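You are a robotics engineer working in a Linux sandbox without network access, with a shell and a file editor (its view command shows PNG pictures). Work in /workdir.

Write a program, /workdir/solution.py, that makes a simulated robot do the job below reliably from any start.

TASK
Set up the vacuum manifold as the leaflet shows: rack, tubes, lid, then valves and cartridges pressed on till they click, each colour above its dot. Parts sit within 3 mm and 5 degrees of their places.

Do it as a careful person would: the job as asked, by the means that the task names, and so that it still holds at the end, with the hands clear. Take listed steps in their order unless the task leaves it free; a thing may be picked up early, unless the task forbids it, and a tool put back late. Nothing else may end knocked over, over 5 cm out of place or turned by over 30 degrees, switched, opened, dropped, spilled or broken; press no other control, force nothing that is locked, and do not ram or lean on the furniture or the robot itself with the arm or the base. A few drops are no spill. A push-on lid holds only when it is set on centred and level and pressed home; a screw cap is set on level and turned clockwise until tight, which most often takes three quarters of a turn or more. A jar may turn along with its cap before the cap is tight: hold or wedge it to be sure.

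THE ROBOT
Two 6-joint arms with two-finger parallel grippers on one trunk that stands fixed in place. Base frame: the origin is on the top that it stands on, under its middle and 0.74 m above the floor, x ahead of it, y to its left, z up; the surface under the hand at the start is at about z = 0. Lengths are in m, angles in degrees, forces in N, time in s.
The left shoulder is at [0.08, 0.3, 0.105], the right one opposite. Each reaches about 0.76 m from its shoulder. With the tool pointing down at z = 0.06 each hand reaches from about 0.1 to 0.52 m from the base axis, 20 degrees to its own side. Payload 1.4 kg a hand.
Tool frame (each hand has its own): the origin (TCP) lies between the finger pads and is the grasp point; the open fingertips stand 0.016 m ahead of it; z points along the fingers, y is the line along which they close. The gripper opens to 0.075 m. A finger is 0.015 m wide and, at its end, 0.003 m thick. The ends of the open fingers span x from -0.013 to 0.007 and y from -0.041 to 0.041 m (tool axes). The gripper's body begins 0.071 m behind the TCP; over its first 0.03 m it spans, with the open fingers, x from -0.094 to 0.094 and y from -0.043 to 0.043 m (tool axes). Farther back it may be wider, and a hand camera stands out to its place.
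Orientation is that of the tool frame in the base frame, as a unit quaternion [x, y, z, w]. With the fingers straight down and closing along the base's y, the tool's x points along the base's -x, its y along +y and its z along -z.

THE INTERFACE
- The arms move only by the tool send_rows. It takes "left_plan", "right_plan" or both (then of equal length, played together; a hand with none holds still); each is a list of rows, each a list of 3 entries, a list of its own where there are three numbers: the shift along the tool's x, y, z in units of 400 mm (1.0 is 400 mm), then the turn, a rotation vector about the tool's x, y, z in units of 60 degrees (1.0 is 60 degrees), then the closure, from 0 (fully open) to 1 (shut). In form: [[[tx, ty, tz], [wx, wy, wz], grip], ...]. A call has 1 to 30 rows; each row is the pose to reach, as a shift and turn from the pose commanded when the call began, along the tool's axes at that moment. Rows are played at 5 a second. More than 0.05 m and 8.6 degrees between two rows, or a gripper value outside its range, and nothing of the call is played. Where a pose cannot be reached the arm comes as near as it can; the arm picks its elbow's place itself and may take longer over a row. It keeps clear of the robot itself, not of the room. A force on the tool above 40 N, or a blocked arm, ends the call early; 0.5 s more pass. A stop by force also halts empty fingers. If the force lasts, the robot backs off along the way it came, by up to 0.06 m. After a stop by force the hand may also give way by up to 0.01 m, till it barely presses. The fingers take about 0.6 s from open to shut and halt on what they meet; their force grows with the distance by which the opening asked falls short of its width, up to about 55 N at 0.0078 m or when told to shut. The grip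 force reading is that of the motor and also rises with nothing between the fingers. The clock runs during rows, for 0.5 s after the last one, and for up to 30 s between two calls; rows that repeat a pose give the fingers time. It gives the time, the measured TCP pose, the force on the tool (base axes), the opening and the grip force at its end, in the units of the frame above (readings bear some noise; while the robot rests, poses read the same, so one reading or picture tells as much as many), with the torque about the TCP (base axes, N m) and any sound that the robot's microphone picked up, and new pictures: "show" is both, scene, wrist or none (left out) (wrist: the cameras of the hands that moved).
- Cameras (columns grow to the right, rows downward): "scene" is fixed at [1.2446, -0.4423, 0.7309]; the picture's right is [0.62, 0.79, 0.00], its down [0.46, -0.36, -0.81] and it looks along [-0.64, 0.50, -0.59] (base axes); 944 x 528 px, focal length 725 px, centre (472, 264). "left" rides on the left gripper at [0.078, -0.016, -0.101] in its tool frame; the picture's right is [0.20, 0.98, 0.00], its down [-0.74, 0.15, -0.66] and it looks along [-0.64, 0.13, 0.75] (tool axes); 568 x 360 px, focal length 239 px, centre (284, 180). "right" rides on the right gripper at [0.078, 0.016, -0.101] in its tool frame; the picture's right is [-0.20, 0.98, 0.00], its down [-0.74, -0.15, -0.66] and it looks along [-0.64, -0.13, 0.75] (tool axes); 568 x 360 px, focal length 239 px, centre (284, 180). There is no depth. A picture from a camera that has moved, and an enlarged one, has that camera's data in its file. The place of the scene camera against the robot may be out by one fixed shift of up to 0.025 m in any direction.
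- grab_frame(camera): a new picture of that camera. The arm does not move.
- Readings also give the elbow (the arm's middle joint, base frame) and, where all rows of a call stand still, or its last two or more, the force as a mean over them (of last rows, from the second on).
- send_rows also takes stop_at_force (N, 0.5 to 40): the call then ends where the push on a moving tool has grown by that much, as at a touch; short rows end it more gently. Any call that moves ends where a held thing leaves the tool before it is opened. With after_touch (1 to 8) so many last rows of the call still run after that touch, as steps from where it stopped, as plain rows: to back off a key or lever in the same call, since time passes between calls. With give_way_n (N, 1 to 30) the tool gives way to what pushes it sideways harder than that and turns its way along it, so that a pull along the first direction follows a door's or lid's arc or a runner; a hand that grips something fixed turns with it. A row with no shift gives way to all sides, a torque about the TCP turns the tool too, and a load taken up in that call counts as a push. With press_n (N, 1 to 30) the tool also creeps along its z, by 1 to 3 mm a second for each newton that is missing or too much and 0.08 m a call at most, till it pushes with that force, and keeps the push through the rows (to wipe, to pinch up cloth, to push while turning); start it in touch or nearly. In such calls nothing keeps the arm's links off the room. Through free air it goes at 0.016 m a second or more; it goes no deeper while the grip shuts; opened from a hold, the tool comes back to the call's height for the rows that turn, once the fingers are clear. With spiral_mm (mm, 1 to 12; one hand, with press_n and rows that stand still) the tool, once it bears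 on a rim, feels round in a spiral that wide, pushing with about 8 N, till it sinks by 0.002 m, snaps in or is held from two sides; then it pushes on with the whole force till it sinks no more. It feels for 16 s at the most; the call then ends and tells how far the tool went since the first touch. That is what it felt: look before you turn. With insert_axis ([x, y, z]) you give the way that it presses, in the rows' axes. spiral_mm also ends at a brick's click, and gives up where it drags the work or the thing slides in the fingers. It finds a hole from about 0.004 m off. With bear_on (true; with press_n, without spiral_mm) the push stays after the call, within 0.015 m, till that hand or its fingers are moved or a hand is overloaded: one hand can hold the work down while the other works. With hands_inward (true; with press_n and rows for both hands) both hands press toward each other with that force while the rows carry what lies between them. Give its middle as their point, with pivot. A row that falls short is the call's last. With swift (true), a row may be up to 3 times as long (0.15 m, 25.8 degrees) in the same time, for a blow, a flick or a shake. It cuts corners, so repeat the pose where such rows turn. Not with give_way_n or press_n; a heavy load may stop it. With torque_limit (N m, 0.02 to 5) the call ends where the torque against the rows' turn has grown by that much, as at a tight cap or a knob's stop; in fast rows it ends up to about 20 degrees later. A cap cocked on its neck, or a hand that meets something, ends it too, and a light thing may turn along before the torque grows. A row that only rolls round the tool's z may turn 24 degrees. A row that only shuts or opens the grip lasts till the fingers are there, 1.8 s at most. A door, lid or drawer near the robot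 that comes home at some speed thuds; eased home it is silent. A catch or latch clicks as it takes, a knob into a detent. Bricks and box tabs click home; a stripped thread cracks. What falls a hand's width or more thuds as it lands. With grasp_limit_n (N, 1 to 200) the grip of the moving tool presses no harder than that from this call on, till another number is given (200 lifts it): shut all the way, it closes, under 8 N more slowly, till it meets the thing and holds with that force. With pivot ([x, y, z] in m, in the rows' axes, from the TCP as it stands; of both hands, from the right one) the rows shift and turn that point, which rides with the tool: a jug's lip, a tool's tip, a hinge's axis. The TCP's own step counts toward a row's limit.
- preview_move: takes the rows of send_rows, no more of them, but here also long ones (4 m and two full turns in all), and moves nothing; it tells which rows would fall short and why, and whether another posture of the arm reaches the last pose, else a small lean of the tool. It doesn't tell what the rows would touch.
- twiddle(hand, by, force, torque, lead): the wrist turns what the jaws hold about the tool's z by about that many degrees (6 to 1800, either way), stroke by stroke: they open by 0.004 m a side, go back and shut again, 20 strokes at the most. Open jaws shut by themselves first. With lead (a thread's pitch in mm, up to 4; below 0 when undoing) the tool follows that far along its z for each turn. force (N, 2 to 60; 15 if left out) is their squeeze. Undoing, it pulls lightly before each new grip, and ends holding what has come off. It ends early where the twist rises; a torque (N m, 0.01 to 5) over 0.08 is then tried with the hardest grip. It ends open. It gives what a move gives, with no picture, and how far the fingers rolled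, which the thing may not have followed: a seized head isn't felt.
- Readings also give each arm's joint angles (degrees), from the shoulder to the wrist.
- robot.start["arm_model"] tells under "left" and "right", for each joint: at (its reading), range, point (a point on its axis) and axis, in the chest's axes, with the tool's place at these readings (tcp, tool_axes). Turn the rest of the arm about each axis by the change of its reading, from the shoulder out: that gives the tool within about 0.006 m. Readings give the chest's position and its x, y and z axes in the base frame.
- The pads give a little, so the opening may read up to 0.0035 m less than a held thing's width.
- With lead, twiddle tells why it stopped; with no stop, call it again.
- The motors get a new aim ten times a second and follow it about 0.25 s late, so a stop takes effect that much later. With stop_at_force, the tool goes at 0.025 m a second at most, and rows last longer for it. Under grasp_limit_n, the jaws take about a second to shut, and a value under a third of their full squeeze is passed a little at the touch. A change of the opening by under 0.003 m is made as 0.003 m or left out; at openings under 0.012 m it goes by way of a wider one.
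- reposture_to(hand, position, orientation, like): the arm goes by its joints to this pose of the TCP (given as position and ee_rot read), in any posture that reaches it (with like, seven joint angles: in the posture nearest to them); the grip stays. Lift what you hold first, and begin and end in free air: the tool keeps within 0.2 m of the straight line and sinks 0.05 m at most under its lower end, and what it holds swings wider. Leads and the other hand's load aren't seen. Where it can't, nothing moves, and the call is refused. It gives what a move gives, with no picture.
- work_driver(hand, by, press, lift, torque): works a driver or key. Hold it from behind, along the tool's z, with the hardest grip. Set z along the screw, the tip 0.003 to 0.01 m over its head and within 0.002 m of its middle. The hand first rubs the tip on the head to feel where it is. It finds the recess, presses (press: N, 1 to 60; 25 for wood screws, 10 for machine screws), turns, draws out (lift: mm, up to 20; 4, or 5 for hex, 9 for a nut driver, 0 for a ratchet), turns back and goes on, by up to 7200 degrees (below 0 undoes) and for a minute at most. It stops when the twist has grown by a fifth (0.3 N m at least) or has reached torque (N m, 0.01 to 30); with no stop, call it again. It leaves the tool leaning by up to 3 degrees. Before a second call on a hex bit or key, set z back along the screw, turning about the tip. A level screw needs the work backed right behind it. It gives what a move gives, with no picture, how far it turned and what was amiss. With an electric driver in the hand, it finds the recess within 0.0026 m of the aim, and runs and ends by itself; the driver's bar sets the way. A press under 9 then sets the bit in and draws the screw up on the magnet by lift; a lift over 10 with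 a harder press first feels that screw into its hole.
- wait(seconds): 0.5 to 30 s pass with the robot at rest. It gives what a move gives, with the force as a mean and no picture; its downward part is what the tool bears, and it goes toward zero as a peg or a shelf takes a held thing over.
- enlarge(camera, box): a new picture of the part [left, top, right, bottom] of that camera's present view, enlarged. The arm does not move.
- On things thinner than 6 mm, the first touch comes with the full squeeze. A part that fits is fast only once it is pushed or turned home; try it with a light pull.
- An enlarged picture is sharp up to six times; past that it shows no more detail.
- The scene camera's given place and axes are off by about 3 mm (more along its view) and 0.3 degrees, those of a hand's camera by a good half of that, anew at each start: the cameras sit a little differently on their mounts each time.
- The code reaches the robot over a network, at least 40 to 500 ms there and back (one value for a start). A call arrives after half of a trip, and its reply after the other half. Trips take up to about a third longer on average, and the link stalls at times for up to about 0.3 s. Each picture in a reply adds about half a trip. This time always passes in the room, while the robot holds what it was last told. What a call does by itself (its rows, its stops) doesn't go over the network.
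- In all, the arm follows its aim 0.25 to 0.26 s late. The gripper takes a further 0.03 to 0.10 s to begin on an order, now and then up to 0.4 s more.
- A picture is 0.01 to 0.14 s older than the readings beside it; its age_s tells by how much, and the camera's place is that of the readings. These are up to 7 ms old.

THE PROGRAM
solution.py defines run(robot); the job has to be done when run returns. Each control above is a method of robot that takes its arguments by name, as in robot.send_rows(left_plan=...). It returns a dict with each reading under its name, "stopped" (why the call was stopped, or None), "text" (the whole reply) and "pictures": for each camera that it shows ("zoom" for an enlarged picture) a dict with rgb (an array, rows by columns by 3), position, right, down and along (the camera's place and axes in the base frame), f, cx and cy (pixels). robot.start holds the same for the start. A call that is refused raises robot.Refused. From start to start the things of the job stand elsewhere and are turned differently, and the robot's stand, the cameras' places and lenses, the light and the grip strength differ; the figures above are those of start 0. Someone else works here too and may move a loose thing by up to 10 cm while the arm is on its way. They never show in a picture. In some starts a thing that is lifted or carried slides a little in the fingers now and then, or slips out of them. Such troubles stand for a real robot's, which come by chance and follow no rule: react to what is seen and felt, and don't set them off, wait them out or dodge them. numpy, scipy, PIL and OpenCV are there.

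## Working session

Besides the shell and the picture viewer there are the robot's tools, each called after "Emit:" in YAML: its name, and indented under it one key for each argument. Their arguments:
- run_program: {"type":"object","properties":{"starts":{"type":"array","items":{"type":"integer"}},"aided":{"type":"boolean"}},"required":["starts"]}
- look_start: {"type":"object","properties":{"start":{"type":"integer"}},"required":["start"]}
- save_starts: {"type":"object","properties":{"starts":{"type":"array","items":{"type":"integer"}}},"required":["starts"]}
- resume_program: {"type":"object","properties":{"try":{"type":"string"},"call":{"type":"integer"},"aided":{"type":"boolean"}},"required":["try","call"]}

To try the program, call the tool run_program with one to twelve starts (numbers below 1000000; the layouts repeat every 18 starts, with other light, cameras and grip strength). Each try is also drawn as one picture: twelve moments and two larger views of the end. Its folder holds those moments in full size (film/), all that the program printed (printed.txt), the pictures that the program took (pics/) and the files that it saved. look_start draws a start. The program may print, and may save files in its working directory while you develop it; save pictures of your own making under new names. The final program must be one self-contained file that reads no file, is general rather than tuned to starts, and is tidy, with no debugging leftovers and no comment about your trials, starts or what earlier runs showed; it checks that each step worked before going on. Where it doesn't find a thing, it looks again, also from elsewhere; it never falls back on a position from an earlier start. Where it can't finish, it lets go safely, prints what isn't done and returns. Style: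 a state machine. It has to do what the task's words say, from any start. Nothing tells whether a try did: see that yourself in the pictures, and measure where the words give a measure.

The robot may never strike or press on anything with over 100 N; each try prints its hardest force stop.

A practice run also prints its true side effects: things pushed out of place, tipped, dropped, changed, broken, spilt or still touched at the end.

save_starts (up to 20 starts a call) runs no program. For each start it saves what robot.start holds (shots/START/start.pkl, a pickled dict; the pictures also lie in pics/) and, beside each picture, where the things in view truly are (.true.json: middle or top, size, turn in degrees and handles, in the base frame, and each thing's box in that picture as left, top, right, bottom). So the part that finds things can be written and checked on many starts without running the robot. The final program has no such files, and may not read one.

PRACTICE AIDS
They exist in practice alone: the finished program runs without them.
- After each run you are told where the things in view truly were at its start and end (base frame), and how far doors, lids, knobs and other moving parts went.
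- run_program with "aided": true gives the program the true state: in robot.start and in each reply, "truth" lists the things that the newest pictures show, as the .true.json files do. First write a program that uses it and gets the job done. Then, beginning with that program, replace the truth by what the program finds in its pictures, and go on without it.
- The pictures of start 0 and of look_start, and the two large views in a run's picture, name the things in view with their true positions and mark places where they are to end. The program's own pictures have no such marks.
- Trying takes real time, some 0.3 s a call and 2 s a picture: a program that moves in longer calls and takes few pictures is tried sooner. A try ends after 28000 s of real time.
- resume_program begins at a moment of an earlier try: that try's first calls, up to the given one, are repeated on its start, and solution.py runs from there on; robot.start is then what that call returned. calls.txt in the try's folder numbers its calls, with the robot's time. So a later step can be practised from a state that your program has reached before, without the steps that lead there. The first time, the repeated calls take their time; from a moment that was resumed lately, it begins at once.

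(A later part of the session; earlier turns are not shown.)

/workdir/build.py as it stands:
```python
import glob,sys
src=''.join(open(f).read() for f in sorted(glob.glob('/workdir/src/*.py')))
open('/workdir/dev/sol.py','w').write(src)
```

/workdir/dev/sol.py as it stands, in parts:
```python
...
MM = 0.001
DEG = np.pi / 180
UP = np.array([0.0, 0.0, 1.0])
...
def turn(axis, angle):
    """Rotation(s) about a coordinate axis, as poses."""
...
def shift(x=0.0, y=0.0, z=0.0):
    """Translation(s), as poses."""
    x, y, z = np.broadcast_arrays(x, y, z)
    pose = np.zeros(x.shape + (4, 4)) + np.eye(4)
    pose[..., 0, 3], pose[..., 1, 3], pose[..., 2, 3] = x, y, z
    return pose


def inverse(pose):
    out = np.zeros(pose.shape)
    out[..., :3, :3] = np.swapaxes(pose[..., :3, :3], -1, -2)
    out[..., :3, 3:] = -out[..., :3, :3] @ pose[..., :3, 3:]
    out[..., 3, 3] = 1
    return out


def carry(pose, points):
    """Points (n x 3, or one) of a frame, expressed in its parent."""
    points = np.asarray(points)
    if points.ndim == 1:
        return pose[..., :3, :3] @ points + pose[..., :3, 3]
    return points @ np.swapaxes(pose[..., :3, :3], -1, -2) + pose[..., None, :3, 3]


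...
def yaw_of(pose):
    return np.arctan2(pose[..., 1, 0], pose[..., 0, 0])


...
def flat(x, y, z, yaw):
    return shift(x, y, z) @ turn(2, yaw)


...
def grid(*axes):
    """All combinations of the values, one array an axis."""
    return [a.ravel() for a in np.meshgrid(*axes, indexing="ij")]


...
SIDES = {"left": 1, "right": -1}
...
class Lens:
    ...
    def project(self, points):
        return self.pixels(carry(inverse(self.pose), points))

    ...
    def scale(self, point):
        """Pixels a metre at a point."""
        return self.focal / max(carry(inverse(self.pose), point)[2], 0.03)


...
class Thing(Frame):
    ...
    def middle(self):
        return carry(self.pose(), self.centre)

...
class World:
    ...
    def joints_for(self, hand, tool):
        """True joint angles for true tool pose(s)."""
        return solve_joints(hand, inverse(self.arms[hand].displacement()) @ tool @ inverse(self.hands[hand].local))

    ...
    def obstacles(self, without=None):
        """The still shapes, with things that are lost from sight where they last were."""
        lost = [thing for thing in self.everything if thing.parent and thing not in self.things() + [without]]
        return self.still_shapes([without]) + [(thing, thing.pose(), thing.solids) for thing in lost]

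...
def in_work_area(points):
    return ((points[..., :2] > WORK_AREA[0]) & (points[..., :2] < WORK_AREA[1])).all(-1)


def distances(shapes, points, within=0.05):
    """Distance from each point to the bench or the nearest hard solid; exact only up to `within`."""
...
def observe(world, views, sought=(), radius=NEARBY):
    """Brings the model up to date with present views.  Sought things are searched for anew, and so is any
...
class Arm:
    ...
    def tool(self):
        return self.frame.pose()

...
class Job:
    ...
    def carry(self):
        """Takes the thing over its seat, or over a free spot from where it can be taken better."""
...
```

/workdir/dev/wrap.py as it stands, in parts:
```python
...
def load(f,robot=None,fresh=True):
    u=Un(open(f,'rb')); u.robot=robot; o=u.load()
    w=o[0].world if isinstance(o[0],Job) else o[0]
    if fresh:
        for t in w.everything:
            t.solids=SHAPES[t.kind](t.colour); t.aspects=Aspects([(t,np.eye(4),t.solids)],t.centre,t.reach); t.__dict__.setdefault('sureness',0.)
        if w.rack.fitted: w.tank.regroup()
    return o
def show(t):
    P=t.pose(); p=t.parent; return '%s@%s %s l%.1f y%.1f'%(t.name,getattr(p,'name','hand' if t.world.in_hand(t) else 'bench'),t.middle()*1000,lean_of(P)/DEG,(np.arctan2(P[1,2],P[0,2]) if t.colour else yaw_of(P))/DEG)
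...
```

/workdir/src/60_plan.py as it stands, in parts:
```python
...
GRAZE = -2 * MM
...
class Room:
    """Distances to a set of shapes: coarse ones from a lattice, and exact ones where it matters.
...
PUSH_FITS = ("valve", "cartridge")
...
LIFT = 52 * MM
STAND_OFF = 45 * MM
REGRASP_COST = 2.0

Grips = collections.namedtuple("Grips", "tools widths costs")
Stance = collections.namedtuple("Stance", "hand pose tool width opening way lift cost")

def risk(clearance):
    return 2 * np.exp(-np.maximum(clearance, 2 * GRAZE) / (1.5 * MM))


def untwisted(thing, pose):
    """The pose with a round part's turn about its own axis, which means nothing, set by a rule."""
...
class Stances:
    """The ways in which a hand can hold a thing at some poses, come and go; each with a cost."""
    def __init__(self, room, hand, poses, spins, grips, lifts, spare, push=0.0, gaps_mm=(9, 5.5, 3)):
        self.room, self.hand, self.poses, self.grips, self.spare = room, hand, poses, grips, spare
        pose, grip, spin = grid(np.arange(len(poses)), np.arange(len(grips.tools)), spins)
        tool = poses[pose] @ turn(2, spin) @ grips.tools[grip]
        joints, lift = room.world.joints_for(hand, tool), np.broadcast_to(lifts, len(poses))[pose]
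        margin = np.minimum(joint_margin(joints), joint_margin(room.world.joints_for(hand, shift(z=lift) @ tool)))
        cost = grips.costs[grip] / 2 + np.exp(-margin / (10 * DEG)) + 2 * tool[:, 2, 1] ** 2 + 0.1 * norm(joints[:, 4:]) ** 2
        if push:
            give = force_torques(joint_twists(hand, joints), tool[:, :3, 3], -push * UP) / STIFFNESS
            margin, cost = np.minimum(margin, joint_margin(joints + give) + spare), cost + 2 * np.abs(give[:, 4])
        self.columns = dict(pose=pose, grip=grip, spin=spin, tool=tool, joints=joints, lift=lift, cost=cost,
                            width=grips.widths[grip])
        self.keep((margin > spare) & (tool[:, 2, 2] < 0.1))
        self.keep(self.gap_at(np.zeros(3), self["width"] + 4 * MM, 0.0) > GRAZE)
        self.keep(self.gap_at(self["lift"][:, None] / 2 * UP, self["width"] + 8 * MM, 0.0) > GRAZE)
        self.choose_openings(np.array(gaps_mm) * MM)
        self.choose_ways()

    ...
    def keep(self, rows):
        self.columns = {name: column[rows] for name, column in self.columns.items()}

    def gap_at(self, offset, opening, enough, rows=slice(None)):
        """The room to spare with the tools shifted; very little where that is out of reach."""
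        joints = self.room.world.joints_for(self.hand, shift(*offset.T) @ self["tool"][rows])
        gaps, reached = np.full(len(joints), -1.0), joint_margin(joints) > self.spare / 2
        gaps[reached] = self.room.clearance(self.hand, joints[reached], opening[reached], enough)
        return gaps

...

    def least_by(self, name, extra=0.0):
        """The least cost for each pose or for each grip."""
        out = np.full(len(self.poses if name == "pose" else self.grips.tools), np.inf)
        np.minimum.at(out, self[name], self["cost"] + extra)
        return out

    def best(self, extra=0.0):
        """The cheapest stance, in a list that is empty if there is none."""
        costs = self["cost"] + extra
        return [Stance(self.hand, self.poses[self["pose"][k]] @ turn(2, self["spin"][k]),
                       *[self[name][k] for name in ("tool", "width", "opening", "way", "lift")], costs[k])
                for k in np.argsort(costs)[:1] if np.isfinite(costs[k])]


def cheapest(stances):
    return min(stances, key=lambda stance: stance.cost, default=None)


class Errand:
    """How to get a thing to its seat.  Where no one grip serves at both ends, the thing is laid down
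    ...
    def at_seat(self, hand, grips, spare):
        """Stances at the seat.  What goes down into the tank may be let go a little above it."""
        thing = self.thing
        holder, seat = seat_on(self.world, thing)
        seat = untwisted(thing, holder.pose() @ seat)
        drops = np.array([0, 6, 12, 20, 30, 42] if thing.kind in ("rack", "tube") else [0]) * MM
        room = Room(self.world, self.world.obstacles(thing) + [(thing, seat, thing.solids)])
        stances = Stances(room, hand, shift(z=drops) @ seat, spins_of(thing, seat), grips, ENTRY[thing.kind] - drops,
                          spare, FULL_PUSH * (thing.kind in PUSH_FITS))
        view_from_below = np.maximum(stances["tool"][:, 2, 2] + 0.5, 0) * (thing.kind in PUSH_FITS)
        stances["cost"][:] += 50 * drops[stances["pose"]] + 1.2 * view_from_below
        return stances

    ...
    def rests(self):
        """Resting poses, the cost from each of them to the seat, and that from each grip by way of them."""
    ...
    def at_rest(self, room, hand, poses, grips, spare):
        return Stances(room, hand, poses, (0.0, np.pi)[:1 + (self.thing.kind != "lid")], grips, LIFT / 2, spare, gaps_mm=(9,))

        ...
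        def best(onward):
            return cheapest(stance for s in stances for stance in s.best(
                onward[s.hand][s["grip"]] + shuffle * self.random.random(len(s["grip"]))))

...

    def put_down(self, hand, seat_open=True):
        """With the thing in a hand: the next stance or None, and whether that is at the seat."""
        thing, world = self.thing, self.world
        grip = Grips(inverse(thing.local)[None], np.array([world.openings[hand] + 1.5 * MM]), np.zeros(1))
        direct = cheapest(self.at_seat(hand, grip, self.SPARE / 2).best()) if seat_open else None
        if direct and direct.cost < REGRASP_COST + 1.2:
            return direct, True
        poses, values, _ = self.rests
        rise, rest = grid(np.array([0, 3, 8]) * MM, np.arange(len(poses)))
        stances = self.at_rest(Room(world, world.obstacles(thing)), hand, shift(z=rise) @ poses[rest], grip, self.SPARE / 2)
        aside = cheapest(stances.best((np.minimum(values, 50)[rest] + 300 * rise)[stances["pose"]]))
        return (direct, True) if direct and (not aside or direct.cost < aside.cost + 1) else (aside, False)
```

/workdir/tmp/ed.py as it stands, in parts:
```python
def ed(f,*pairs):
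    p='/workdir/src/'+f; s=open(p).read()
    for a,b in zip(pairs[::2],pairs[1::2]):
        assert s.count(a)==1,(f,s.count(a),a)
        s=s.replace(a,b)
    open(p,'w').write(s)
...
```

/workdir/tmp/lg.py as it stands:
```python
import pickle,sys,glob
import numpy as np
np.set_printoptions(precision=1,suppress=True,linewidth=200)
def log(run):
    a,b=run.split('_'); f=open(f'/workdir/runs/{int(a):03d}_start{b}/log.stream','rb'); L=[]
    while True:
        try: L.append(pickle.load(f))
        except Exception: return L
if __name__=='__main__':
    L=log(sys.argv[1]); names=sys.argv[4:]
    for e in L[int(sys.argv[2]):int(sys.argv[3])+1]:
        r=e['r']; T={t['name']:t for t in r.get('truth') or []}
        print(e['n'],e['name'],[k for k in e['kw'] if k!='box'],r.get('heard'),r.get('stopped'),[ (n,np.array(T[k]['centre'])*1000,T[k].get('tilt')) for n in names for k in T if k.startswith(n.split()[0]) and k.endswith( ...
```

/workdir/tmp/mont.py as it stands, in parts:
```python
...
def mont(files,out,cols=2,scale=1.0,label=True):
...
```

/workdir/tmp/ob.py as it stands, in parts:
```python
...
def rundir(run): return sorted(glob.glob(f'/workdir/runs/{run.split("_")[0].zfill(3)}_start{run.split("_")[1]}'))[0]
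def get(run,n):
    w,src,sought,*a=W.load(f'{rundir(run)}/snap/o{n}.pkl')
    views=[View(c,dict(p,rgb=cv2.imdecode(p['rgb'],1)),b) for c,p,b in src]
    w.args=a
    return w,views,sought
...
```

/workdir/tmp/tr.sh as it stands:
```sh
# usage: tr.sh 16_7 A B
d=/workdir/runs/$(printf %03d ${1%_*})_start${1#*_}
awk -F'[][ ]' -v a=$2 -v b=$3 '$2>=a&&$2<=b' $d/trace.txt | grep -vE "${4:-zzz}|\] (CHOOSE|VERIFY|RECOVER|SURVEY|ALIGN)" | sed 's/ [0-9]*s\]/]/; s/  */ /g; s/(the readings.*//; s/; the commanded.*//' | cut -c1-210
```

```bash
cd /workdir/tmp; cat p11.py; cat ob.py | head -40; sh tr.sh 16_10 300 312; python3 lg.py 16_10 304 304 "yellow valve"; python3 lg.py 16_10 3 3 "yellow valve"; ls ../runs/016_start10/snap | grep -E '^o3[0-9][0-9]' | tr '\n' ' '
```

```text
from ob import *
run,n=sys.argv[1].split(':')
job,nm=W.load(rundir(run)+f'/snap/s{n}.pkl'); w=job.world; th=[t for t in w.everything if t.name==sys.argv[2]][0]; print(nm,W.show(th),W.show(w.tank))
ok=Stances.keep
def keep(s,rows):
    if len(s.poses)==1 or '-a' in sys.argv: print(s.hand,len(s.poses),'keep',rows.sum(),'of',len(rows),end='; ')
    ok(s,rows)
Stances.keep=keep
e=Errand(w,th,np.random.default_rng(0)); print()
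def gs(G): return '(s%.0f h%.0f %s)'%(np.arccos(-G[2,2])/DEG,np.arctan2(-G[0,1],G[1,1])/DEG,(G[:3,3]*1000).round())
for h in SIDES: print(h,'grips',len(e.grips[h].tools),'seat',np.isfinite(e.seating[h]).sum(),[gs(e.grips[h].tools[k])+'%.1f'%e.seating[h][k] for k in np.argsort(e.seating[h])[:4]])
t=time.time(); st=e.pick_up(); print(); print(time.time()-t,st and (st.hand,gs(inverse(st.pose)@st.tool),st.cost,st.opening,w.joints_for(st.hand,st.tool)/DEG))
if 'rests' in vars(e): p,v,o=e.rests; print(len(p),np.isfinite(v).sum(),{h:np.isfinite(o[h]).sum() for h in o})
import sys; sys.path.insert(0,'/workdir/dev')
from util import *
import wrap as W
def rundir(run): return sorted(glob.glob(f'/workdir/runs/{run.split("_")[0].zfill(3)}_start{run.split("_")[1]}'))[0]
def get(run,n):
    w,src,sought,*a=W.load(f'{rundir(run)}/snap/o{n}.pkl')
    views=[View(c,dict(p,rgb=cv2.imdecode(p['rgb'],1)),b) for c,p,b in src]
    w.args=a
    return w,views,sought
def model(w,v,width=420):
    k=v.size[0]/width; c,r=np.arange(width)*k,np.arange(int(v.size[1]/k))*k
    h=Hits(w.shapes(v.camera),v.pose[:3,3],v.rays(np.stack(grid(c,r),-1)))
    return np.ascontiguousarray(np.clip(h.colours(),0,255).reshape(len(c),len(r),3).transpose(1,0,2)[...,::-1].astype(np.uint8))
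def verbose():
    oc=Finder.candidates
    def cand(self,th,*a):
        c=oc(self,th,*a); print(' cand',th.name,*['%.2f %s %.0f;'%(m,(carry(P,th.centre)*1000).round(),lean_of(P)/DEG) for m,_,P in c[:4]]); return c
    Finder.candidates=cand
if __name__=='__main__':
    ims=[]; flags=[a for a in sys.argv[1:] if a[0]=='-']
    if '-v' in flags: verbose()
    for a in sys.argv[1:]:
        if a[0]=='-': continue
        run,ns=a.split(':')
        for n in ns.split(','):
            w,views,sought=get(run,n); before={t:(t.known,t.middle(),t.local) for t in w.everything}; t0=time.time()
            if '-p' in flags: w.aim(views)
            else: print('found',[t.name for t in observe(w,views,sought,*w.args)],'sure',{t.name:round(t.sureness) for t in w.everything if t.sureness})
            print(run,n,'%.1fs'%(time.time()-t0),[('LOST '+t.name) if not t.known else W.show(t)+(' %s'%W.tw(t.local@inverse(l)) if w.in_hand(t) else '') for t,(k,m,l) in before.items() if (k or t.known) and (k!=t.known or norm(t.middle()-m)>.003 or w.in_hand(t) or t in sought)])
            if '-q' in flags: continue
            for v in views:
                ims.append(draw(w,v,600/v.size[0]))
                if '-m' in flags: ims.append(model(w,v,600))
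    if ims: mont(ims,'/workdir/tmp/m.png',2 if '-m' in flags else 3)
[304] look 3.7s left hand [-0.5 -0.7 0.1] 
[304] REACH yellow valve 
[304] INSPECT 
[309] look 2.6s left hand [ 0. -0. 0.] 
[309] REACH yellow valve 
[309] INSPECT 
304 enlarge ['camera'] None None [('yellow valve', array([408., -45.,   9.]), 98)]
3 reposture_to ['hand', 'position', 'orientation'] None None [('yellow valve', array([408., -45.,   9.]), 98)]
o304.pkl o309.pkl o314.pkl o317.pkl o325.pkl o330.pkl o338.pkl o343.pkl o349.pkl o354.pkl o359.pkl o365.pkl o370.pkl o374.pkl o379.pkl o384.pkl o389.pkl o395.pkl 
```

View /workdir/runs/016_start10/film.png

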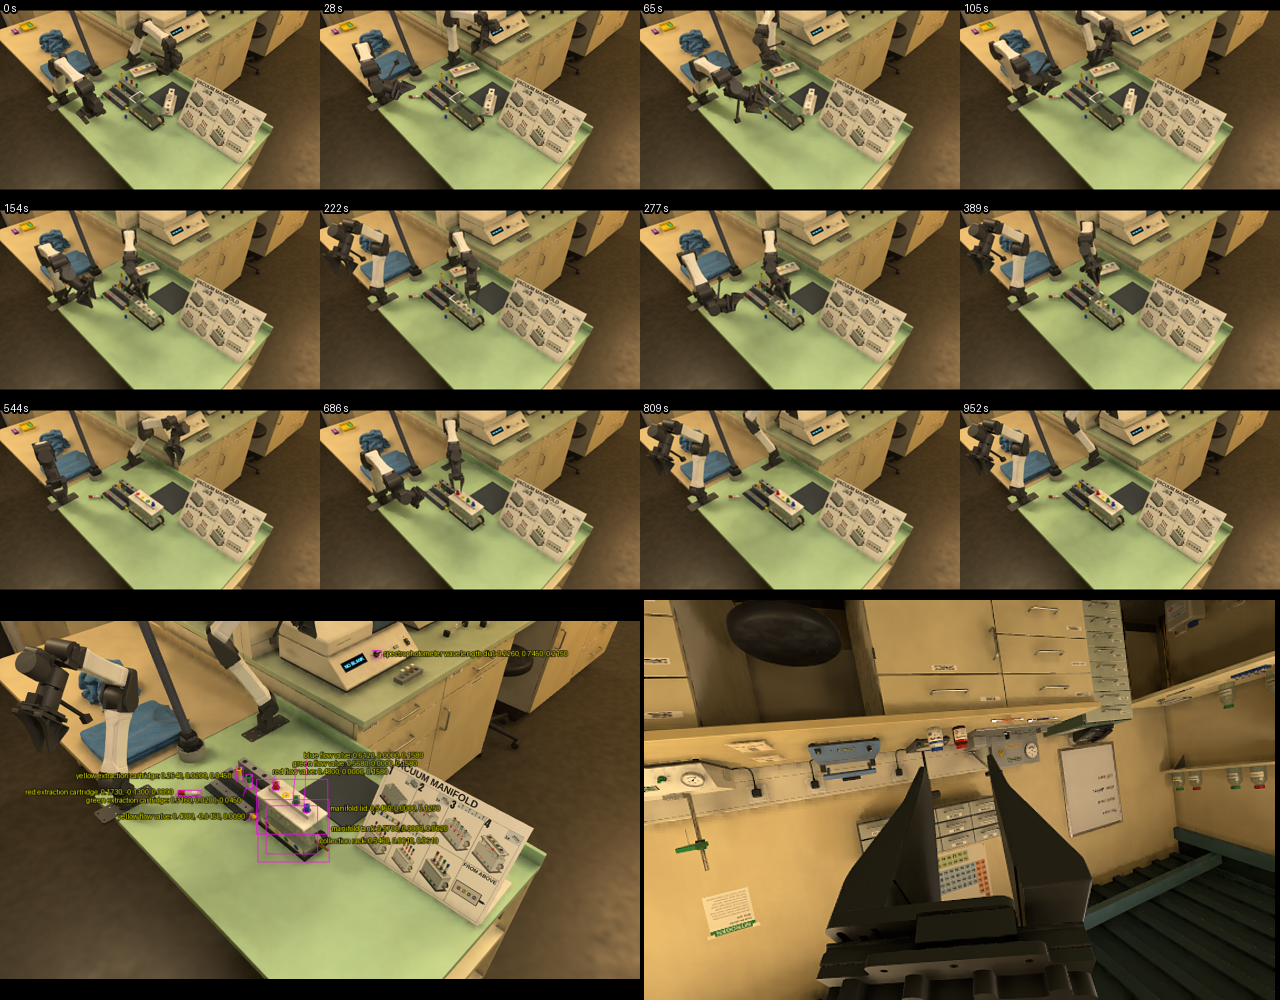

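```bash
cd /workdir/tmp; python3 ob.py -m 16_10:309 ; cat p7.py; python3 p11.py 16_10:309 "yellow valve"; python3 p7.py 16_10:309 "yellow valve"
```

```text
found ['yellow valve'] sure {'tank': 183, 'lid': 152, 'red valve': 167, 'yellow valve': 160, 'green valve': 183, 'blue valve': 189}
16_10 309 2.6s ['yellow valve@bench [404.2 -43.1   7.8] l89.9 y0.6']
from ob import *
run,n=sys.argv[1].split(':')
job,nm=W.load(rundir(run)+f'/snap/s{n}.pkl'); w=job.world; th=[t for t in w.everything if t.name==sys.argv[2]][0]
print(W.tw(inverse(w.stand.pose())@th.pose()),[W.show(t) for t in w.things() if not t.fitted])
e=Errand(w,th,np.random.default_rng(0)); pose=untwisted(th,th.pose()); room=Room(w,w.obstacles())
def gs(G): return '(s%.0f %s)'%(np.arctan2(-G[2,0],-G[2,2])/DEG,(G[:3,3]*1000).round())
for h in SIDES:
    g=e.grips[h]; print([gs(G) for G,wd in zip(g.tools,g.widths) if wd<.006])
    k,sp=grid(np.arange(len(g.tools)),spins_of(th,pose)); T=pose@turn(2,sp)@g.tools[k]; q=w.joints_for(h,T); m=joint_margin(q); ok=np.flatnonzero(m>0)
    c=room.clearance(h,q[ok],g.widths[k[ok]]+.004,0.)
    for i in np.argsort(-c)[:4]: j=ok[i]; print(h,gs(g.tools[k[j]]),'spin %.0f margin %.0f gap %.1f'%(sp[j]/DEG,m[j]/DEG,c[i]*1000),(q[j]/DEG).round())
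for lw in range(6):
    st=e.pick_up(0,lw*MM); print(lw,st and (st.hand,gs(inverse(st.pose)@st.tool),round(st.cost,1),st.opening,st.way*1000))
choose yellow valve@bench [404.2 -43.1   7.8] l89.9 y0.6 tank@bench [567.6   1.8  62.1] l0.0 y0.2
left 1 keep 543 of 4572; left 1 keep 530 of 543; left 1 keep 530 of 530; left 1 keep 530 of 530; right 1 keep 532 of 4572; right 1 keep 520 of 532; right 1 keep 520 of 520; right 1 keep 520 of 520; 
left grips 127 seat 47 ['(s60 h-0 [-5.  0. 21.])0.2', '(s60 h-0 [-11.   0.  24.])0.3', '(s60 h-0 [-5.  0. 25.])0.3', '(s67 h-0 [-5.  0. 20.])0.3']
right grips 127 seat 47 ['(s60 h-0 [-5.  0. 21.])0.2', '(s60 h-0 [-11.   0.  24.])0.3', '(s60 h-0 [-5.  0. 25.])0.3', '(s67 h-0 [-5.  0. 20.])0.3']
left 1 keep 258 of 2286; left 1 keep 0 of 258; left 1 keep 0 of 0; left 1 keep 0 of 0; right 1 keep 246 of 2286; right 1 keep 0 of 246; right 1 keep 0 of 0; right 1 keep 0 of 0; 
1.3658368587493896 None
150 142 {'left': np.int64(75), 'right': np.int64(75)}
[102.4 -64.8   7.9  -0.3  89.9   0.2] ['stand@bench [286.9  21.   23. ] l0.1 y0.3', 'tank@bench [567.6   1.8  62.1] l0.0 y0.2', 'leaflet@bench [1026.5  210.6  130. ] l0.0 y5.1', 'board@bench [537.3 245.3   4. ] l0.0 y-1.1', 'red cartridge@bench [ 172.2 -129.2    8.8] l87.2 y-136.5', 'yellow cartridge@stand [261.1  20.9  44.4] l0.5 y-161.5', 'green cartridge@stand [313.2  21.2  44.2] l0.7 y-178.9', 'blue cartridge@bench [428.4  73.4   8.9] l87.4 y-94.8', 'red valve@bench [241.3 -67.4  22.4] l0.4 y-17.5', 'yellow valve@bench [404.2 -43.1   7.8] l89.9 y0.6']
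['(s-180 [  2.   0. -12.])']
left (s135 [-8.  0. 13.]) spin -16 margin 39 gap -5.6 [-50.  25. 111.   3. -25. -48.]
left (s135 [-8.  0.  9.]) spin -16 margin 39 gap -5.6 [-51.  24. 112.   3. -25. -49.]
left (s120 [-10.   0.  12.]) spin 25 margin 4 gap -5.8 [-55.  66.  32.  84. -37. -49.]
left (s120 [-10.   0.  16.]) spin 25 margin 3 gap -5.8 [-55.  67.  30.  85. -37. -49.]
['(s-180 [  2.   0. -12.])']
right (s135 [-8.  0. 13.]) spin 25 margin 42 gap -4.3 [ 36.  12. 133. -14.   9.  41.]
right (s135 [-8.  0.  9.]) spin 25 margin 41 gap -4.3 [ 36.  12. 134. -15.  10.  42.]
right (s135 [-8.  0. 13.]) spin 16 margin 45 gap -4.6 [ 39.  14. 127.  -5.  16.  38.]
right (s135 [-8.  0.  9.]) spin 16 margin 46 gap -4.6 [ 40.  13. 128.  -6.  17.  39.]
0 None
1 None
2 None
3 None
4 None
5 None
```

View /workdir/tmp/m.png

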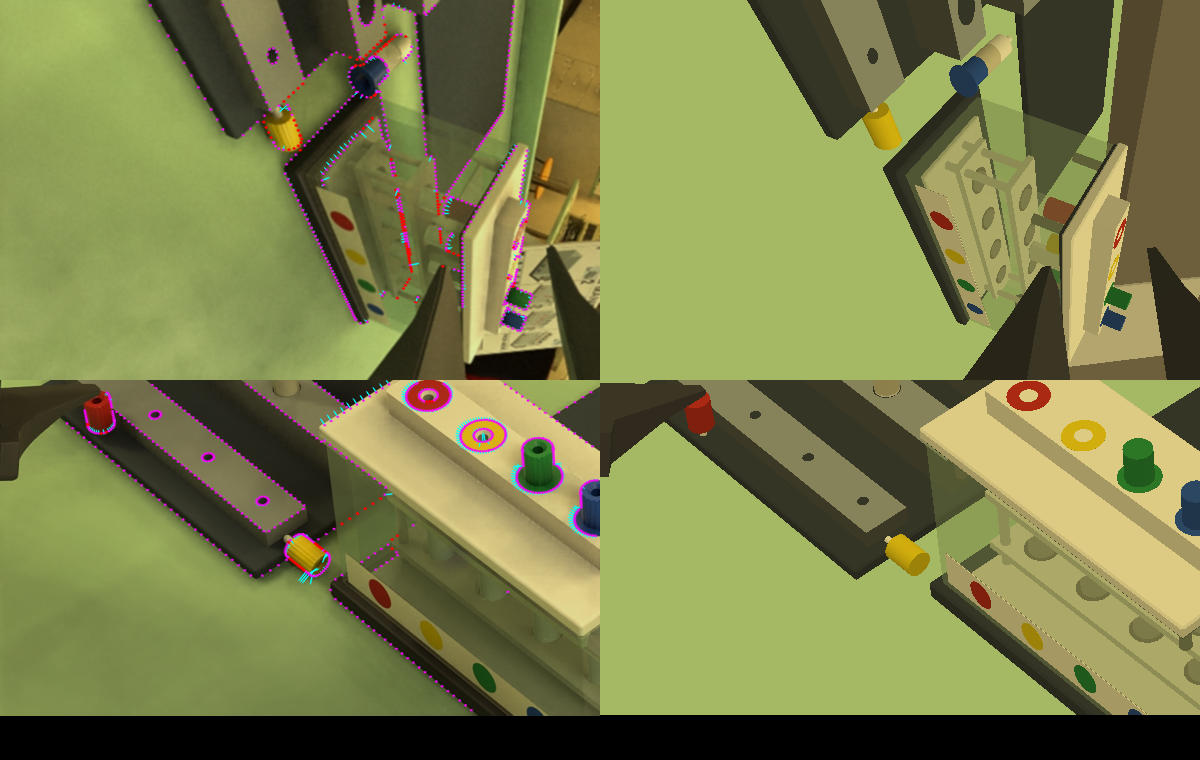

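```bash
cd /workdir/tmp; sh tr.sh 16_12 500 640 "look|settle 0" | head -50; grep -nE "GRASP|Setback" ../runs/016_start7/trace.txt | tail -12 | cut -c1-220;  ls ../runs/016_start12/snap | grep -E '^o5[0-9][0-9]' | tr '\n' ' '
```

```text
[504] REACH green cartridge 
[504] INSPECT 
[509] REACH blue cartridge 
[515] GRASP blue cartridge@bench [385.5 149.7 8.8] l86.4 y159.4 right slant 60 at [-12.3 0. 30.8] open 26 cost 2.2 q [ 65. 61. 47. 61. 25. -94.] 
[519] CARRY w 14.4 
[531] settle 1.3 in 4
[538] PRESS off [ 0.1 0.5 14.4 0.2 -0.2 0. ] 
[540] send_rows TEXT ['heard: snap'] None
[540] press 25.0 height -1.1
[540] RELEASE off [ 0.5 0.5 -1.1 0.1 0.1 -0. ] 
[546] REACH green cartridge 
[550] GRASP green cartridge@bench [276.8 41.5 16.9] l87.3 y177.6 left slant -90 at [13. 0. 5.5] open 10 cost 11.1 q [-35. 24. 101. 49. 16. -34.] 
[554] settle 5.0 in 2
[554] !! Setback: the fingers don't get around the green cartridge
[554] REACH green cartridge 
[557] GRASP green cartridge@bench [276.7 41.9 17. ] l87.4 y177.3 left slant -90 at [13. 0. 5.5] open 10 cost 11.2 q [-35. 23. 101. 49. 16. -34.] 
[559] settle 2.3 in 2
[562] settle 4.0 in 2
[562] !! Setback: the fingers don't get around the green cartridge
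[562] REACH green cartridge 
[567] GRASP green cartridge@bench [276. 41.4 16.8] l87.3 y177.7 left slant -90 at [13. -0. 5.5] open 10 cost 10.6 q [-35. 23. 102. 49. 16. -34.] 
[570] settle 3.9 in 2
[571] !! Setback: the fingers missed the green cartridge
[574] SEARCH 
[582] REACH green cartridge 
[587] GRASP green cartridge@bench [274.2 42.7 16.9] l87.2 y175.5 left slant -90 at [13. 0. 5.5] open 10 cost 11.6 q [-36. 24. 101. 50. 16. -32.] 
[591] settle 4.1 in 2
[591] !! Setback: the fingers don't get around the green cartridge
[591] REACH green cartridge 
[594] GRASP green cartridge@bench [273.7 42.5 16.9] l87.2 y175.4 left slant -90 at [13. 0. 5.5] open 10 cost 11.3 q [-36. 24. 101. 50. 16. -32.] 
[598] settle 3.4 in 2
[599] !! Setback: the fingers missed the green cartridge
[602] SEARCH 
[610] REACH green cartridge 
[610] INSPECT 
[613] REACH green cartridge 
[618] GRASP green cartridge@bench [269.7 46. 17. ] l87.1 y168.8 right slant 105 at [-10.1 -0. 51.2] open 22 cost 16.9 q [ 58. 30. 89. 64. -19. -111.] 
[622] settle 12.9 in 2
[622] !! Setback: the fingers don't get around the green cartridge
[622] REACH green cartridge 
[625] GRASP green cartridge@bench [269.4 45.4 17. ] l87.0 y168.9 right slant 105 at [-12. 0. 50.7] open 22 cost 16.1 q [ 58. 29. 89. 64. -19. -111.] 
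[629] settle 11.1 in 2
[629] !! Setback: the fingers don't get around the green cartridge
[629] REACH green cartridge 
[632] GRASP green cartridge@bench [268.7 45.4 16.9] l87.2 y169.1 right slant 90 at [-13. 0. 54.] open 22 cost 14.7 q [ 65. 21. 103. 48. -5. -103.] 
[636] settle 11.4 in 2
[636] !! Setback: the fingers don't get around the green cartridge
[636] stopped by dev
[636] END ['lid', 'rack', 'red tube', 'yellow tube', 'green tube', 'blue tube', 'red cartridge', 'yellow cartridge', 'blue cartridge', 'red valve', 'yellow valve', 'green valve', 'blue valve'] real 2705 cpu 199
248:[455 939s] GRASP  green cartridge@stand [228.5  20.   44.2] l0.7 y169.6 right slant -40 at [ 5.5 -0.  51.7] open 34 cost 4.4 q [ 38.  16. 119.  39. -39. 100.] 
256:[472 986s] GRASP  green cartridge@bench [239.7 288.    8.4] l87.5 y-118.2 left slant 60 at [-10.5  -0.   29.8] open 34 cost 1.1 q [-41. -11. 150.  48. -27.  76.] 
282:[511 1087s] GRASP  red cartridge@bench [297.3 173.9   8.7] l86.2 y170.0 right slant 48 at [-9.5  0.  31.9] open 34 cost 1.6 q [ 77.  64.  47.  67.  38. -94.] 
300:[544 1158s] GRASP  yellow cartridge@bench [139.2  43.5  16.8] l87.6 y178.1 left slant -90 at [13.   0.   5.5] open 10 cost 10.7 q [-53.   1. 129.  39.  12. -52.] 
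303:[548 1167s] !! Setback: the fingers don't get around the yellow cartridge
309:[549 1171s] !! Setback: the left arm stopped in row 4 (left hand): the held thing left the tool; the commanded pose is now the measured one
315:[554 1178s] GRASP  yellow cartridge@bench [138.5  43.8  16.8] l87.6 y177.7 left slant -90 at [13.  -0.   5.5] open 10 cost 10.6 q [-53.   1. 129.  39.  12. -52.] 
318:[557 1186s] !! Setback: the fingers don't get around the yellow cartridge
324:[560 1190s] GRASP  yellow cartridge@bench [137.2  42.7  16.9] l87.7 y-179.3 left slant -90 at [13.   0.   5.5] open 10 cost 10.4 q [-53.  -0. 130.  38.  12. -55.] 
327:[565 1201s] !! Setback: the fingers don't get around the yellow cartridge
333:[568 1206s] GRASP  yellow cartridge@bench [135.2  41.8  16.9] l88.0 y-179.4 left slant -90 at [13.   0.   5.5] open 10 cost 9.3 q [-56.   4. 125.  44.   8. -57.] 
341:[584 1239s] GRASP  yellow cartridge@bench [229.6 227.9   8.3] l87.9 y-110.8 left slant 90 at [-11.  -0.  40.] open 26 cost 2.0 q [-38. -19. 145.  48.   1.  73.] 
o504.pkl o509.pkl o515.pkl o526.pkl o534.pkl o546.pkl o550.pkl o557.pkl o567.pkl o582.pkl o587.pkl o594.pkl 
```

```bash
cd /workdir/tmp; cat > raw.py <<'E'
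from ob import *
ims=[]
for a in sys.argv[2:]:
    run,ns=a.split(':')
    for n in ns.split(','):
        w,src,sought,*_=W.load(f'{rundir(run)}/snap/o{n}.pkl'); w,views,_=get(run,n); observe(w,views,_,*w.args)
        th=[t for t in w.everything if t.name==sys.argv[1]][0]
        for (c,p,b),v in zip(src,views):
            im=cv2.imdecode(p['rgb'],1)[...,::-1]; u=v.project(th.middle()); h=0.09*v.scale(th.middle())
            M=np.array([[300/h,0,300-u[0]*300/h],[0,300/h,200-u[1]*300/h]])
            ims.append(np.clip(cv2.warpAffine(im,M,(600,400),flags=cv2.INTER_CUBIC).astype(float)**0.6*255**0.4*1.1,0,255).astype(np.uint8))
mont(ims,'/workdir/tmp/m.png',2)
E
python3 raw.py "green cartridge" 16_12:509,550 16_7:544
```

```text
(no output)
```

View /workdir/tmp/m.png

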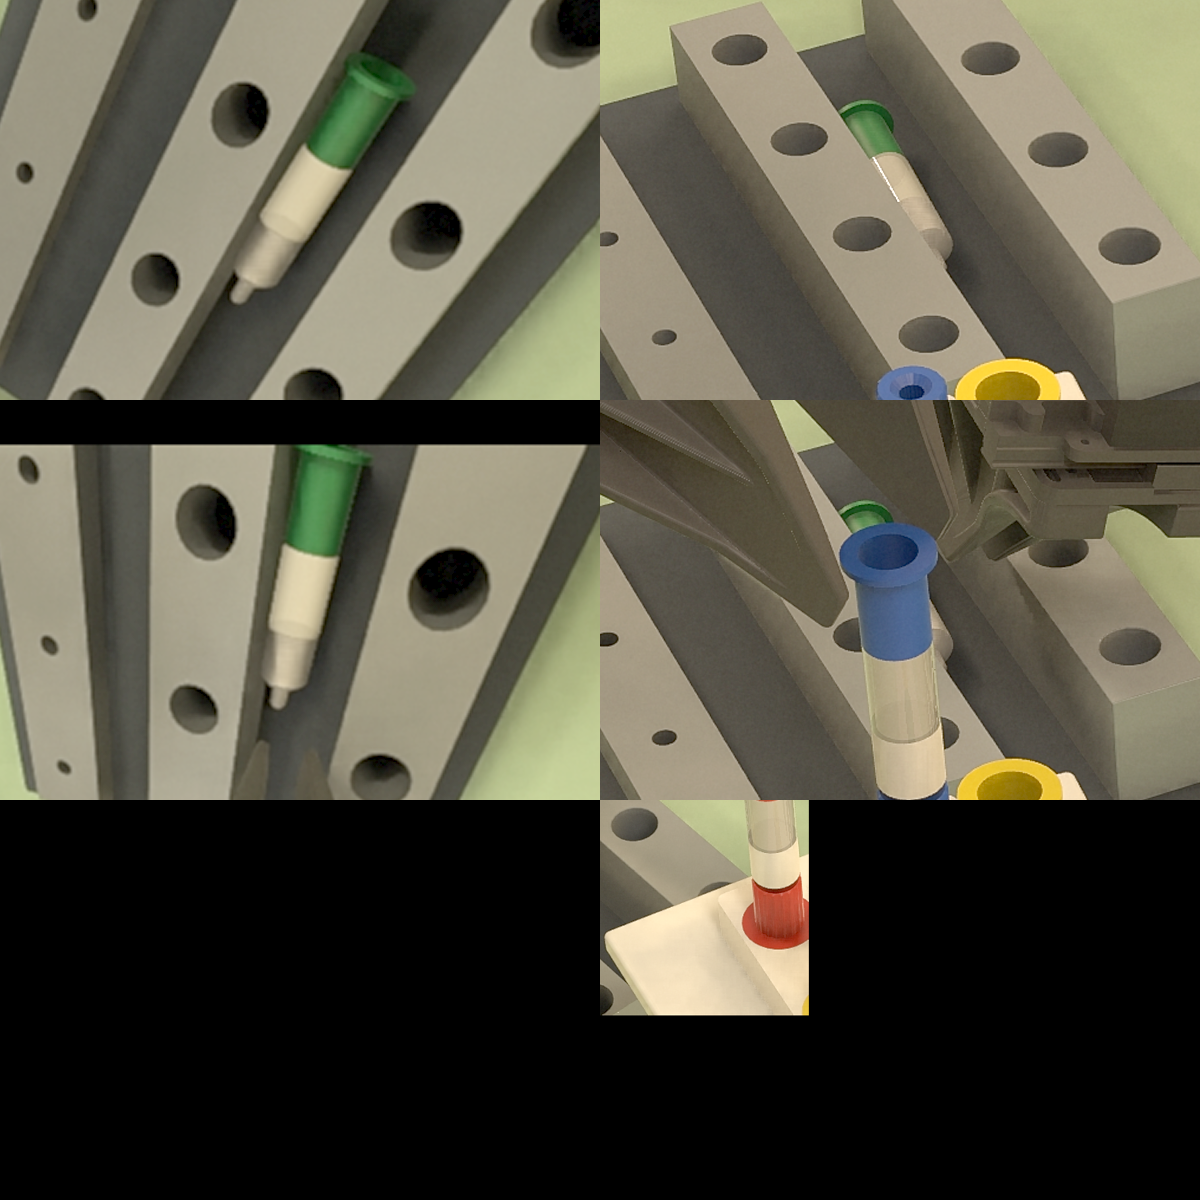

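```bash
cd /workdir/tmp; cat ed.py dry.py; sed -n 1,110p ../src/10_geometry.py
```

```text
def ed(f,*pairs):
    p='/workdir/src/'+f; s=open(p).read()
    for a,b in zip(pairs[::2],pairs[1::2]):
        assert s.count(a)==1,(f,s.count(a),a)
        s=s.replace(a,b)
    open(p,'w').write(s)
def cut(f,a,b,new):
    """replace from a up to (not including) b; b None = to the end"""
    p='/workdir/src/'+f; s=open(p).read(); assert s.count(a)==1,(f,s.count(a),a)
    i=s.index(a); j=len(s) if b is None else s.index(b,i+1)
    open(p,'w').write(s[:i]+new+s[j:])
"""dry run of the planner over a surveyed world"""
from ob import *
def setq(w,h,q):
    a=w.arms[h]; a.set_reading(a.reading_for(q))
def slant(s):
    G=inverse(s.pose)@s.tool; return np.arccos(-G[2,2])/DEG*(-1 if G[2,0]>0 else 1)
def go(w,h,tool,rnd):
    q=w.joints_for(h,tool) if tool.ndim==2 else tool
    p=find_path(w,h,q,rnd); setq(w,h,q); return 'X' if p is None else ''
def errand(w,th,rnd):
    P={h:mirrored(h,PARKED) for h in SIDES}
    for h in SIDES: setq(w,h,P[h])
    e=Errand(w,th,rnd); s=(th.colour[0]+th.kind[0].upper() if th.colour else th.kind)+':'
    for k in range(4):
        for lw in (0,1.5,3,4.5):
            a=e.pick_up(0,lw*MM)
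            if a: break
        if a is None: s+='NOPICK'; break
        h=a.hand; w.openings[h]=a.opening
        p=go(w,h,shift(*a.way)@a.tool,rnd); setq(w,h,w.joints_for(h,a.tool)); w.openings[h]=a.width-.0015
        th.put(a.pose,GRIPPED,w.hands[h]); setq(w,h,w.joints_for(h,shift(z=a.lift)@a.tool))
        b,seat=e.put_down(h)
        if b is None: s+='NOPUT'; break
        p+=go(w,h,shift(z=b.lift)@b.tool,rnd); w.openings[h]=b.opening
        th.put(b.pose,GRIPPED); setq(w,h,w.joints_for(h,shift(*b.way)@b.tool)); p+=go(w,h,P[h],rnd)
        s+='%s%.0f(%.0f%s%s)'%(h[0].upper(),slant(a),a.cost,p,'~%g'%lw if lw else '')+('d%.0f'%((ENTRY[th.kind]-b.lift)/MM) if seat and ENTRY[th.kind]-b.lift>.015 else '')+('^' if not seat and b.pose[2,3]>.05 else '')
        if seat: break
    else: s+='LOOP'
    for h in SIDES: setq(w,h,P[h])
    return s
def sim(job):
    w=job.world; rnd=np.random.default_rng(0); out=[]
    for th in job.order():
        out.append(errand(w,th,rnd)); hd,st=seat_on(w,th); th.put(hd.pose()@st,GRIPPED,hd)
    return ' '.join(out)
def first(run):
    import re
    d=rundir(run); n=re.search(r'\[(\d+) \d+s\] REACH',open(d+'/trace.txt').read())[1]
    return W.load(f'{d}/snap/s{n}.pkl')[0]
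if __name__=='__main__':
    for run in sys.argv[1:]: t=time.time(); print(run,sim(first(run)),'%.0fs'%(time.time()-t),flush=True)
"""Sets up a vacuum manifold: rack, tubes, lid, valves and cartridges.

The program keeps a solid model of the bench.  Every picture is matched against that model, and
one Kalman filter turns the matches into the places of the things, the errors of the cameras and
the errors of the arms.  Grasps and paths are searched in the same model.  A state machine takes
the parts in the leaflet's order and checks each one before it goes on.
Units are metres, radians and newtons; poses are 4 x 4 matrices.
"""
import collections
import functools
import itertools
import re

import cv2
import numpy as np
from scipy import ndimage
from scipy.sparse.csgraph import dijkstra
from scipy.spatial import ConvexHull, cKDTree
from scipy.spatial.transform import Rotation

MM = 0.001
DEG = np.pi / 180
UP = np.array([0.0, 0.0, 1.0])


# ---------------------------------------------------------------------------------------------
# Poses
# ---------------------------------------------------------------------------------------------

def turn(axis, angle):
    """Rotation(s) about a coordinate axis, as poses."""
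    angle = np.asarray(angle, float)
    pose = np.zeros(angle.shape + (4, 4))
    i, j = (axis + 1) % 3, (axis + 2) % 3
    pose[..., axis, axis] = pose[..., 3, 3] = 1
    pose[..., i, i] = pose[..., j, j] = np.cos(angle)
    pose[..., j, i] = np.sin(angle)
    pose[..., i, j] = -pose[..., j, i]
    return pose


def shift(x=0.0, y=0.0, z=0.0):
    """Translation(s), as poses."""
    x, y, z = np.broadcast_arrays(x, y, z)
    pose = np.zeros(x.shape + (4, 4)) + np.eye(4)
    pose[..., 0, 3], pose[..., 1, 3], pose[..., 2, 3] = x, y, z
    return pose


def inverse(pose):
    out = np.zeros(pose.shape)
    out[..., :3, :3] = np.swapaxes(pose[..., :3, :3], -1, -2)
    out[..., :3, 3:] = -out[..., :3, :3] @ pose[..., :3, 3:]
    out[..., 3, 3] = 1
    return out


def carry(pose, points):
    """Points (n x 3, or one) of a frame, expressed in its parent."""
    points = np.asarray(points)
    if points.ndim == 1:
        return pose[..., :3, :3] @ points + pose[..., :3, 3]
    return points @ np.swapaxes(pose[..., :3, :3], -1, -2) + pose[..., None, :3, 3]


def nudge(twist):
    """Pose(s) from a shift and a rotation vector."""
    twist = np.asarray(twist, float)
    pose = shift(twist[..., 0], twist[..., 1], twist[..., 2])
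    pose[..., :3, :3] = Rotation.from_rotvec(twist[..., 3:]).as_matrix()
    return pose


def twist_of(pose):
    return np.concatenate([pose[..., :3, 3], Rotation.from_matrix(pose[..., :3, :3]).as_rotvec()], -1)


def adjoint(pose):
    """Maps twists of a frame to twists of its parent."""
    out = np.zeros((6, 6))
    out[:3, :3] = out[3:, 3:] = pose[:3, :3]
    out[:3, 3:] = np.cross(pose[:3, 3], pose[:3, :3].T).T
    return out


def norm(vectors):
    return np.sqrt(np.einsum("...i,...i->...", vectors, vectors))


def unit(vectors):
    return vectors / np.maximum(norm(vectors), 1e-12)[..., None]


def is_near(first, second, distance, angle):
    off = twist_of(inverse(first) @ second)
    return norm(off[:3]) < distance and norm(off[3:]) < angle


def yaw_of(pose):
    return np.arctan2(pose[..., 1, 0], pose[..., 0, 0])


def lean_of(pose):
    return np.arccos(np.clip(pose[..., 2, 2], -1, 1))


def flat(x, y, z, yaw):
    return shift(x, y, z) @ turn(2, yaw)
```

```bash
cd /workdir/tmp; cp -r ../src ../tmp/src_016; cat > e1.py <<'E'
from ed import *
ed('60_plan.py',
'REGRASP_COST = 2.0\n','REGRASP_COST = 2.0\nFORK = 6 * MM\n',
'"hand pose tool width opening way lift cost")','"hand pose tool width opening way lift stroke cost")',
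'''                            width=grips.widths[grip])''','''                            width=grips.widths[grip], stroke=np.zeros(len(cost)))''',
'''("tool", "width", "opening", "way", "lift")]''','''("tool", "width", "opening", "way", "lift", "stroke")]''',
'''    def least_by(self''','''    def add_strokes(self, room, strokes, costs):
        """Before it goes, the hand makes a stroke along each pose's x, through a room that lacks what it pushes."""
        self.room = room
        self.columns.update(stroke=strokes[self["pose"]], cost=self["cost"] + costs[self["pose"]])
        self.keep(np.argsort(self["cost"])[:600])
        ends = self["stroke"][:, None] * self.poses[self["pose"], :3, 0]
        offsets = [part * ends for part in np.linspace(0, 1, 12)] + [ends + part * self["way"] for part in (0.5, 1)]
        gaps = np.min([self.gap_at(offset, self["opening"], 4 * MM) for offset in offsets], 0)
        self["cost"][:] += risk(gaps)
        self.keep(gaps > GRAZE)

    def least_by(self''',
'''"""Stances at the seat.  What goes down into the tank may be let go a little above it."""''',
'''"""Stances at the seat.  What goes down into the tank may be let go a little above it, and the fingers
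        need room to follow a push fit a little beyond it."""''',
'''        drops = np.array([0, 6, 12, 20, 30, 42] if thing.kind in ("rack", "tube") else [0]) * MM
''','''        beyond = 3.3 * spare / self.SPARE * (thing.kind in PUSH_FITS)
        drops = np.array([0, 6, 12, 20, 30, 42] if thing.kind in ("rack", "tube") else [-beyond]) * MM
''',
'''50 * drops[stances["pose"]]''','''50 * (drops - drops[0])[stances["pose"]]''',
'''    def put_down(self''','''    def push_out(self, shuffle=0.0, leeway=0.0):
        """The stance for pushing the thing, with the fingers nearly shut, to where it is easy to take; or None."""
        thing, world, pose = self.thing, self.world, untwisted(self.thing, self.thing.pose())
        room, around = (Room(world, world.obstacles(without), leeway) for without in (None, thing))
        skin, strokes = carry(pose, thing.skin), np.arange(0, 0.25, 0.01)
        lines = flat(*thing.middle()[:2], skin[:, 2].min(), yaw_of(world.stand.pose()) + np.arange(0, 360, 15) * DEG)
        ends = lines[:, None] @ shift(strokes) @ inverse(lines)[:, None] @ pose
        gaps = distances(around.shapes, carry(ends, thing.skin) + 3 * MM * UP).min(-1)
        free = np.logical_and.accumulate((gaps > min(gaps[0, 0], 0) + GRAZE) & in_work_area(ends[..., :3, 3]), 1)
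        stances = [self.at_rest(around, hand, ends[free], self.grips[hand], self.SPARE) for hand in SIDES]
        costs = np.full(free.shape, np.inf)
        costs[free] = np.min([s.least_by("pose", self.rests[2][s.hand][s["grip"]]) for s in stances], 0)
        costs = np.maximum(costs[:, 2:], costs[:, :-2]) + 8 * strokes[2:]
        seen = carry(inverse(lines), skin)
        rears = np.where(np.abs(seen[..., 1]) < 8 * MM, seen[..., 0], 0).min(1)
        line, back, side, up = grid(np.flatnonzero(np.isfinite(costs).any(1)), (0.011, 0.022), (0, -0.004, 0.004), (0.004, 0.011))
        starts = lines[line] @ shift(rears[line] - back, side, up)
        slant, roll = grid(np.array([-20, 0, 25, 45]) * DEG, np.array([0, -25, 25]) * DEG)
        forks = Grips(turn(1, np.pi - slant) @ turn(0, roll) @ shift(2 * MM, 0, -18 * MM), 0 * slant, 0 * slant)
        found = []
        for hand in SIDES:
            stances = Stances(room, hand, starts, np.arange(0, 360, 30) * DEG, forks, LIFT, self.SPARE, gaps_mm=(FORK / 2 / MM,))
            stances.add_strokes(around, strokes[2:][costs.argmin(1)][line] + back - 5 * MM, costs.min(1)[line] + 80 * (np.abs(side) + up))
            found += stances.best(shuffle * self.random.random(len(stances["cost"])))
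        return cheapest(found)

    def put_down(self''')
E
python3 e1.py; cd ..; python3 build.py; cd tmp; cat > ps.py <<'E'
from ob import *
for a,nm in zip(sys.argv[1::2],sys.argv[2::2]):
    run,n=a.split(':')
    job,_=W.load(rundir(run)+f'/snap/s{n}.pkl'); w=job.world; th=[t for t in w.everything if t.name==nm][0]; print(W.show(th))
    e=Errand(w,th,np.random.default_rng(0)); e.rests
    for lw in (0,1.5):
        t=time.time(); s=e.push_out(0,lw*MM); print('%.1fs'%(time.time()-t),s and (s.hand,s.pose[:3,3]*1000,round(yaw_of(s.pose)/DEG),'stroke',round(s.stroke*1000),'z',s.tool[:3,2],'x',s.tool[:3,0],round(s.cost,1),s.way*1000,w.joints_for(s.hand,s.tool)/DEG))
E
python3 ps.py 16_10:309 "yellow valve" 16_12:546 "green cartridge" 16_7:538 "yellow cartridge" 2>&1 | tail -20; ls ../runs/016_start7/snap | grep s5[34]
```

```text
Traceback (most recent call last):
  File "/workdir/tmp/ps.py", line 4, in <module>
    job,_=W.load(rundir(run)+f'/snap/s{n}.pkl'); w=job.world; th=[t for t in w.everything if t.name==nm][0]; print(W.show(th))
          ~~~~~~^^^^^^^^^^^^^^^^^^^^^^^^^^^^^^^
  File "/workdir/dev/wrap.py", line 19, in load
    u=Un(open(f,'rb')); u.robot=robot; o=u.load()
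                                         ~~~~~~^^
TypeError: Stance.__new__() missing 1 required positional argument: 'cost'
s531.pkl
s534.pkl
s537.pkl
s54.pkl
s544.pkl
s548.pkl
s549.pkl
```

```bash
cd /workdir/tmp; cat > e1.py <<'E'
from ed import *
ed('60_plan.py','way lift stroke cost")','way lift cost stroke", defaults=[0.0])','''"lift", "stroke")], costs[k])''','''"lift")], costs[k], self["stroke"][k])''')
E
python3 e1.py; cd ..; python3 build.py; cd tmp; python3 ps.py 16_10:309 "yellow valve" 16_12:546 "green cartridge" 16_7:537 "yellow cartridge" 2>&1 | tail -20
```

```text
yellow valve@bench [404.2 -43.1   7.8] l89.9 y0.6
1.9s ('right', array([408. , -13.1,  11. ]), 120, 'stroke', 107, 'z', array([ 0. ,  0.8, -0.6]), 'x', array([ 0.4, -0.6, -0.7]), np.float64(4.9), array([ -1. , -19. ,  40.8]), array([ 27.4,  21.6, 113.5,  14.4, -41.4, -70.4]))
2.1s ('right', array([404. , -13.1,  11. ]), 120, 'stroke', 107, 'z', array([ 0. ,  0.8, -0.6]), 'x', array([ 0.4, -0.6, -0.7]), np.float64(4.3), array([ -1. , -19. ,  40.8]), array([ 27.7,  20.9, 114.5,  13.9, -41.2, -70.1]))
green cartridge@bench [276.9  41.6  17. ] l87.9 y177.4
1.2s ('left', array([324.9,  45.5,  18.7]), 0, 'stroke', 136, 'z', array([ 0., -0., -1.]), 'x', array([-1.,  0., -0.]), np.float64(5.7), array([ 0.,  0., 45.]), array([-40. ,  30.4,  86.7,  63.6,   0.8, -39.8]))
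1.4s ('left', array([324.9,  45.5,  18.7]), 0, 'stroke', 136, 'z', array([ 0., -0., -1.]), 'x', array([-1.,  0., -0.]), np.float64(4.9), array([ 0.,  0., 45.]), array([-40. ,  30.4,  86.7,  63.6,   0.8, -39.8]))
yellow cartridge@bench [139.3  43.5  16.9] l88.0 y177.9
1.4s ('right', array([187.3,  47.7,  18.6]), 0, 'stroke', 66, 'z', array([ 0.,  0., -1.]), 'x', array([-1., -0., -0.]), np.float64(35.6), array([ 0.,  0., 45.]), array([63.1, 28.8, 89.7, 62. , -0.3, 62.9]))
1.6s ('right', array([187.3,  47.7,  18.6]), 0, 'stroke', 66, 'z', array([ 0.,  0., -1.]), 'x', array([-1., -0., -0.]), np.float64(17.6), array([ 0.,  0., 45.]), array([63.1, 28.8, 89.7, 62. , -0.3, 62.9]))
```

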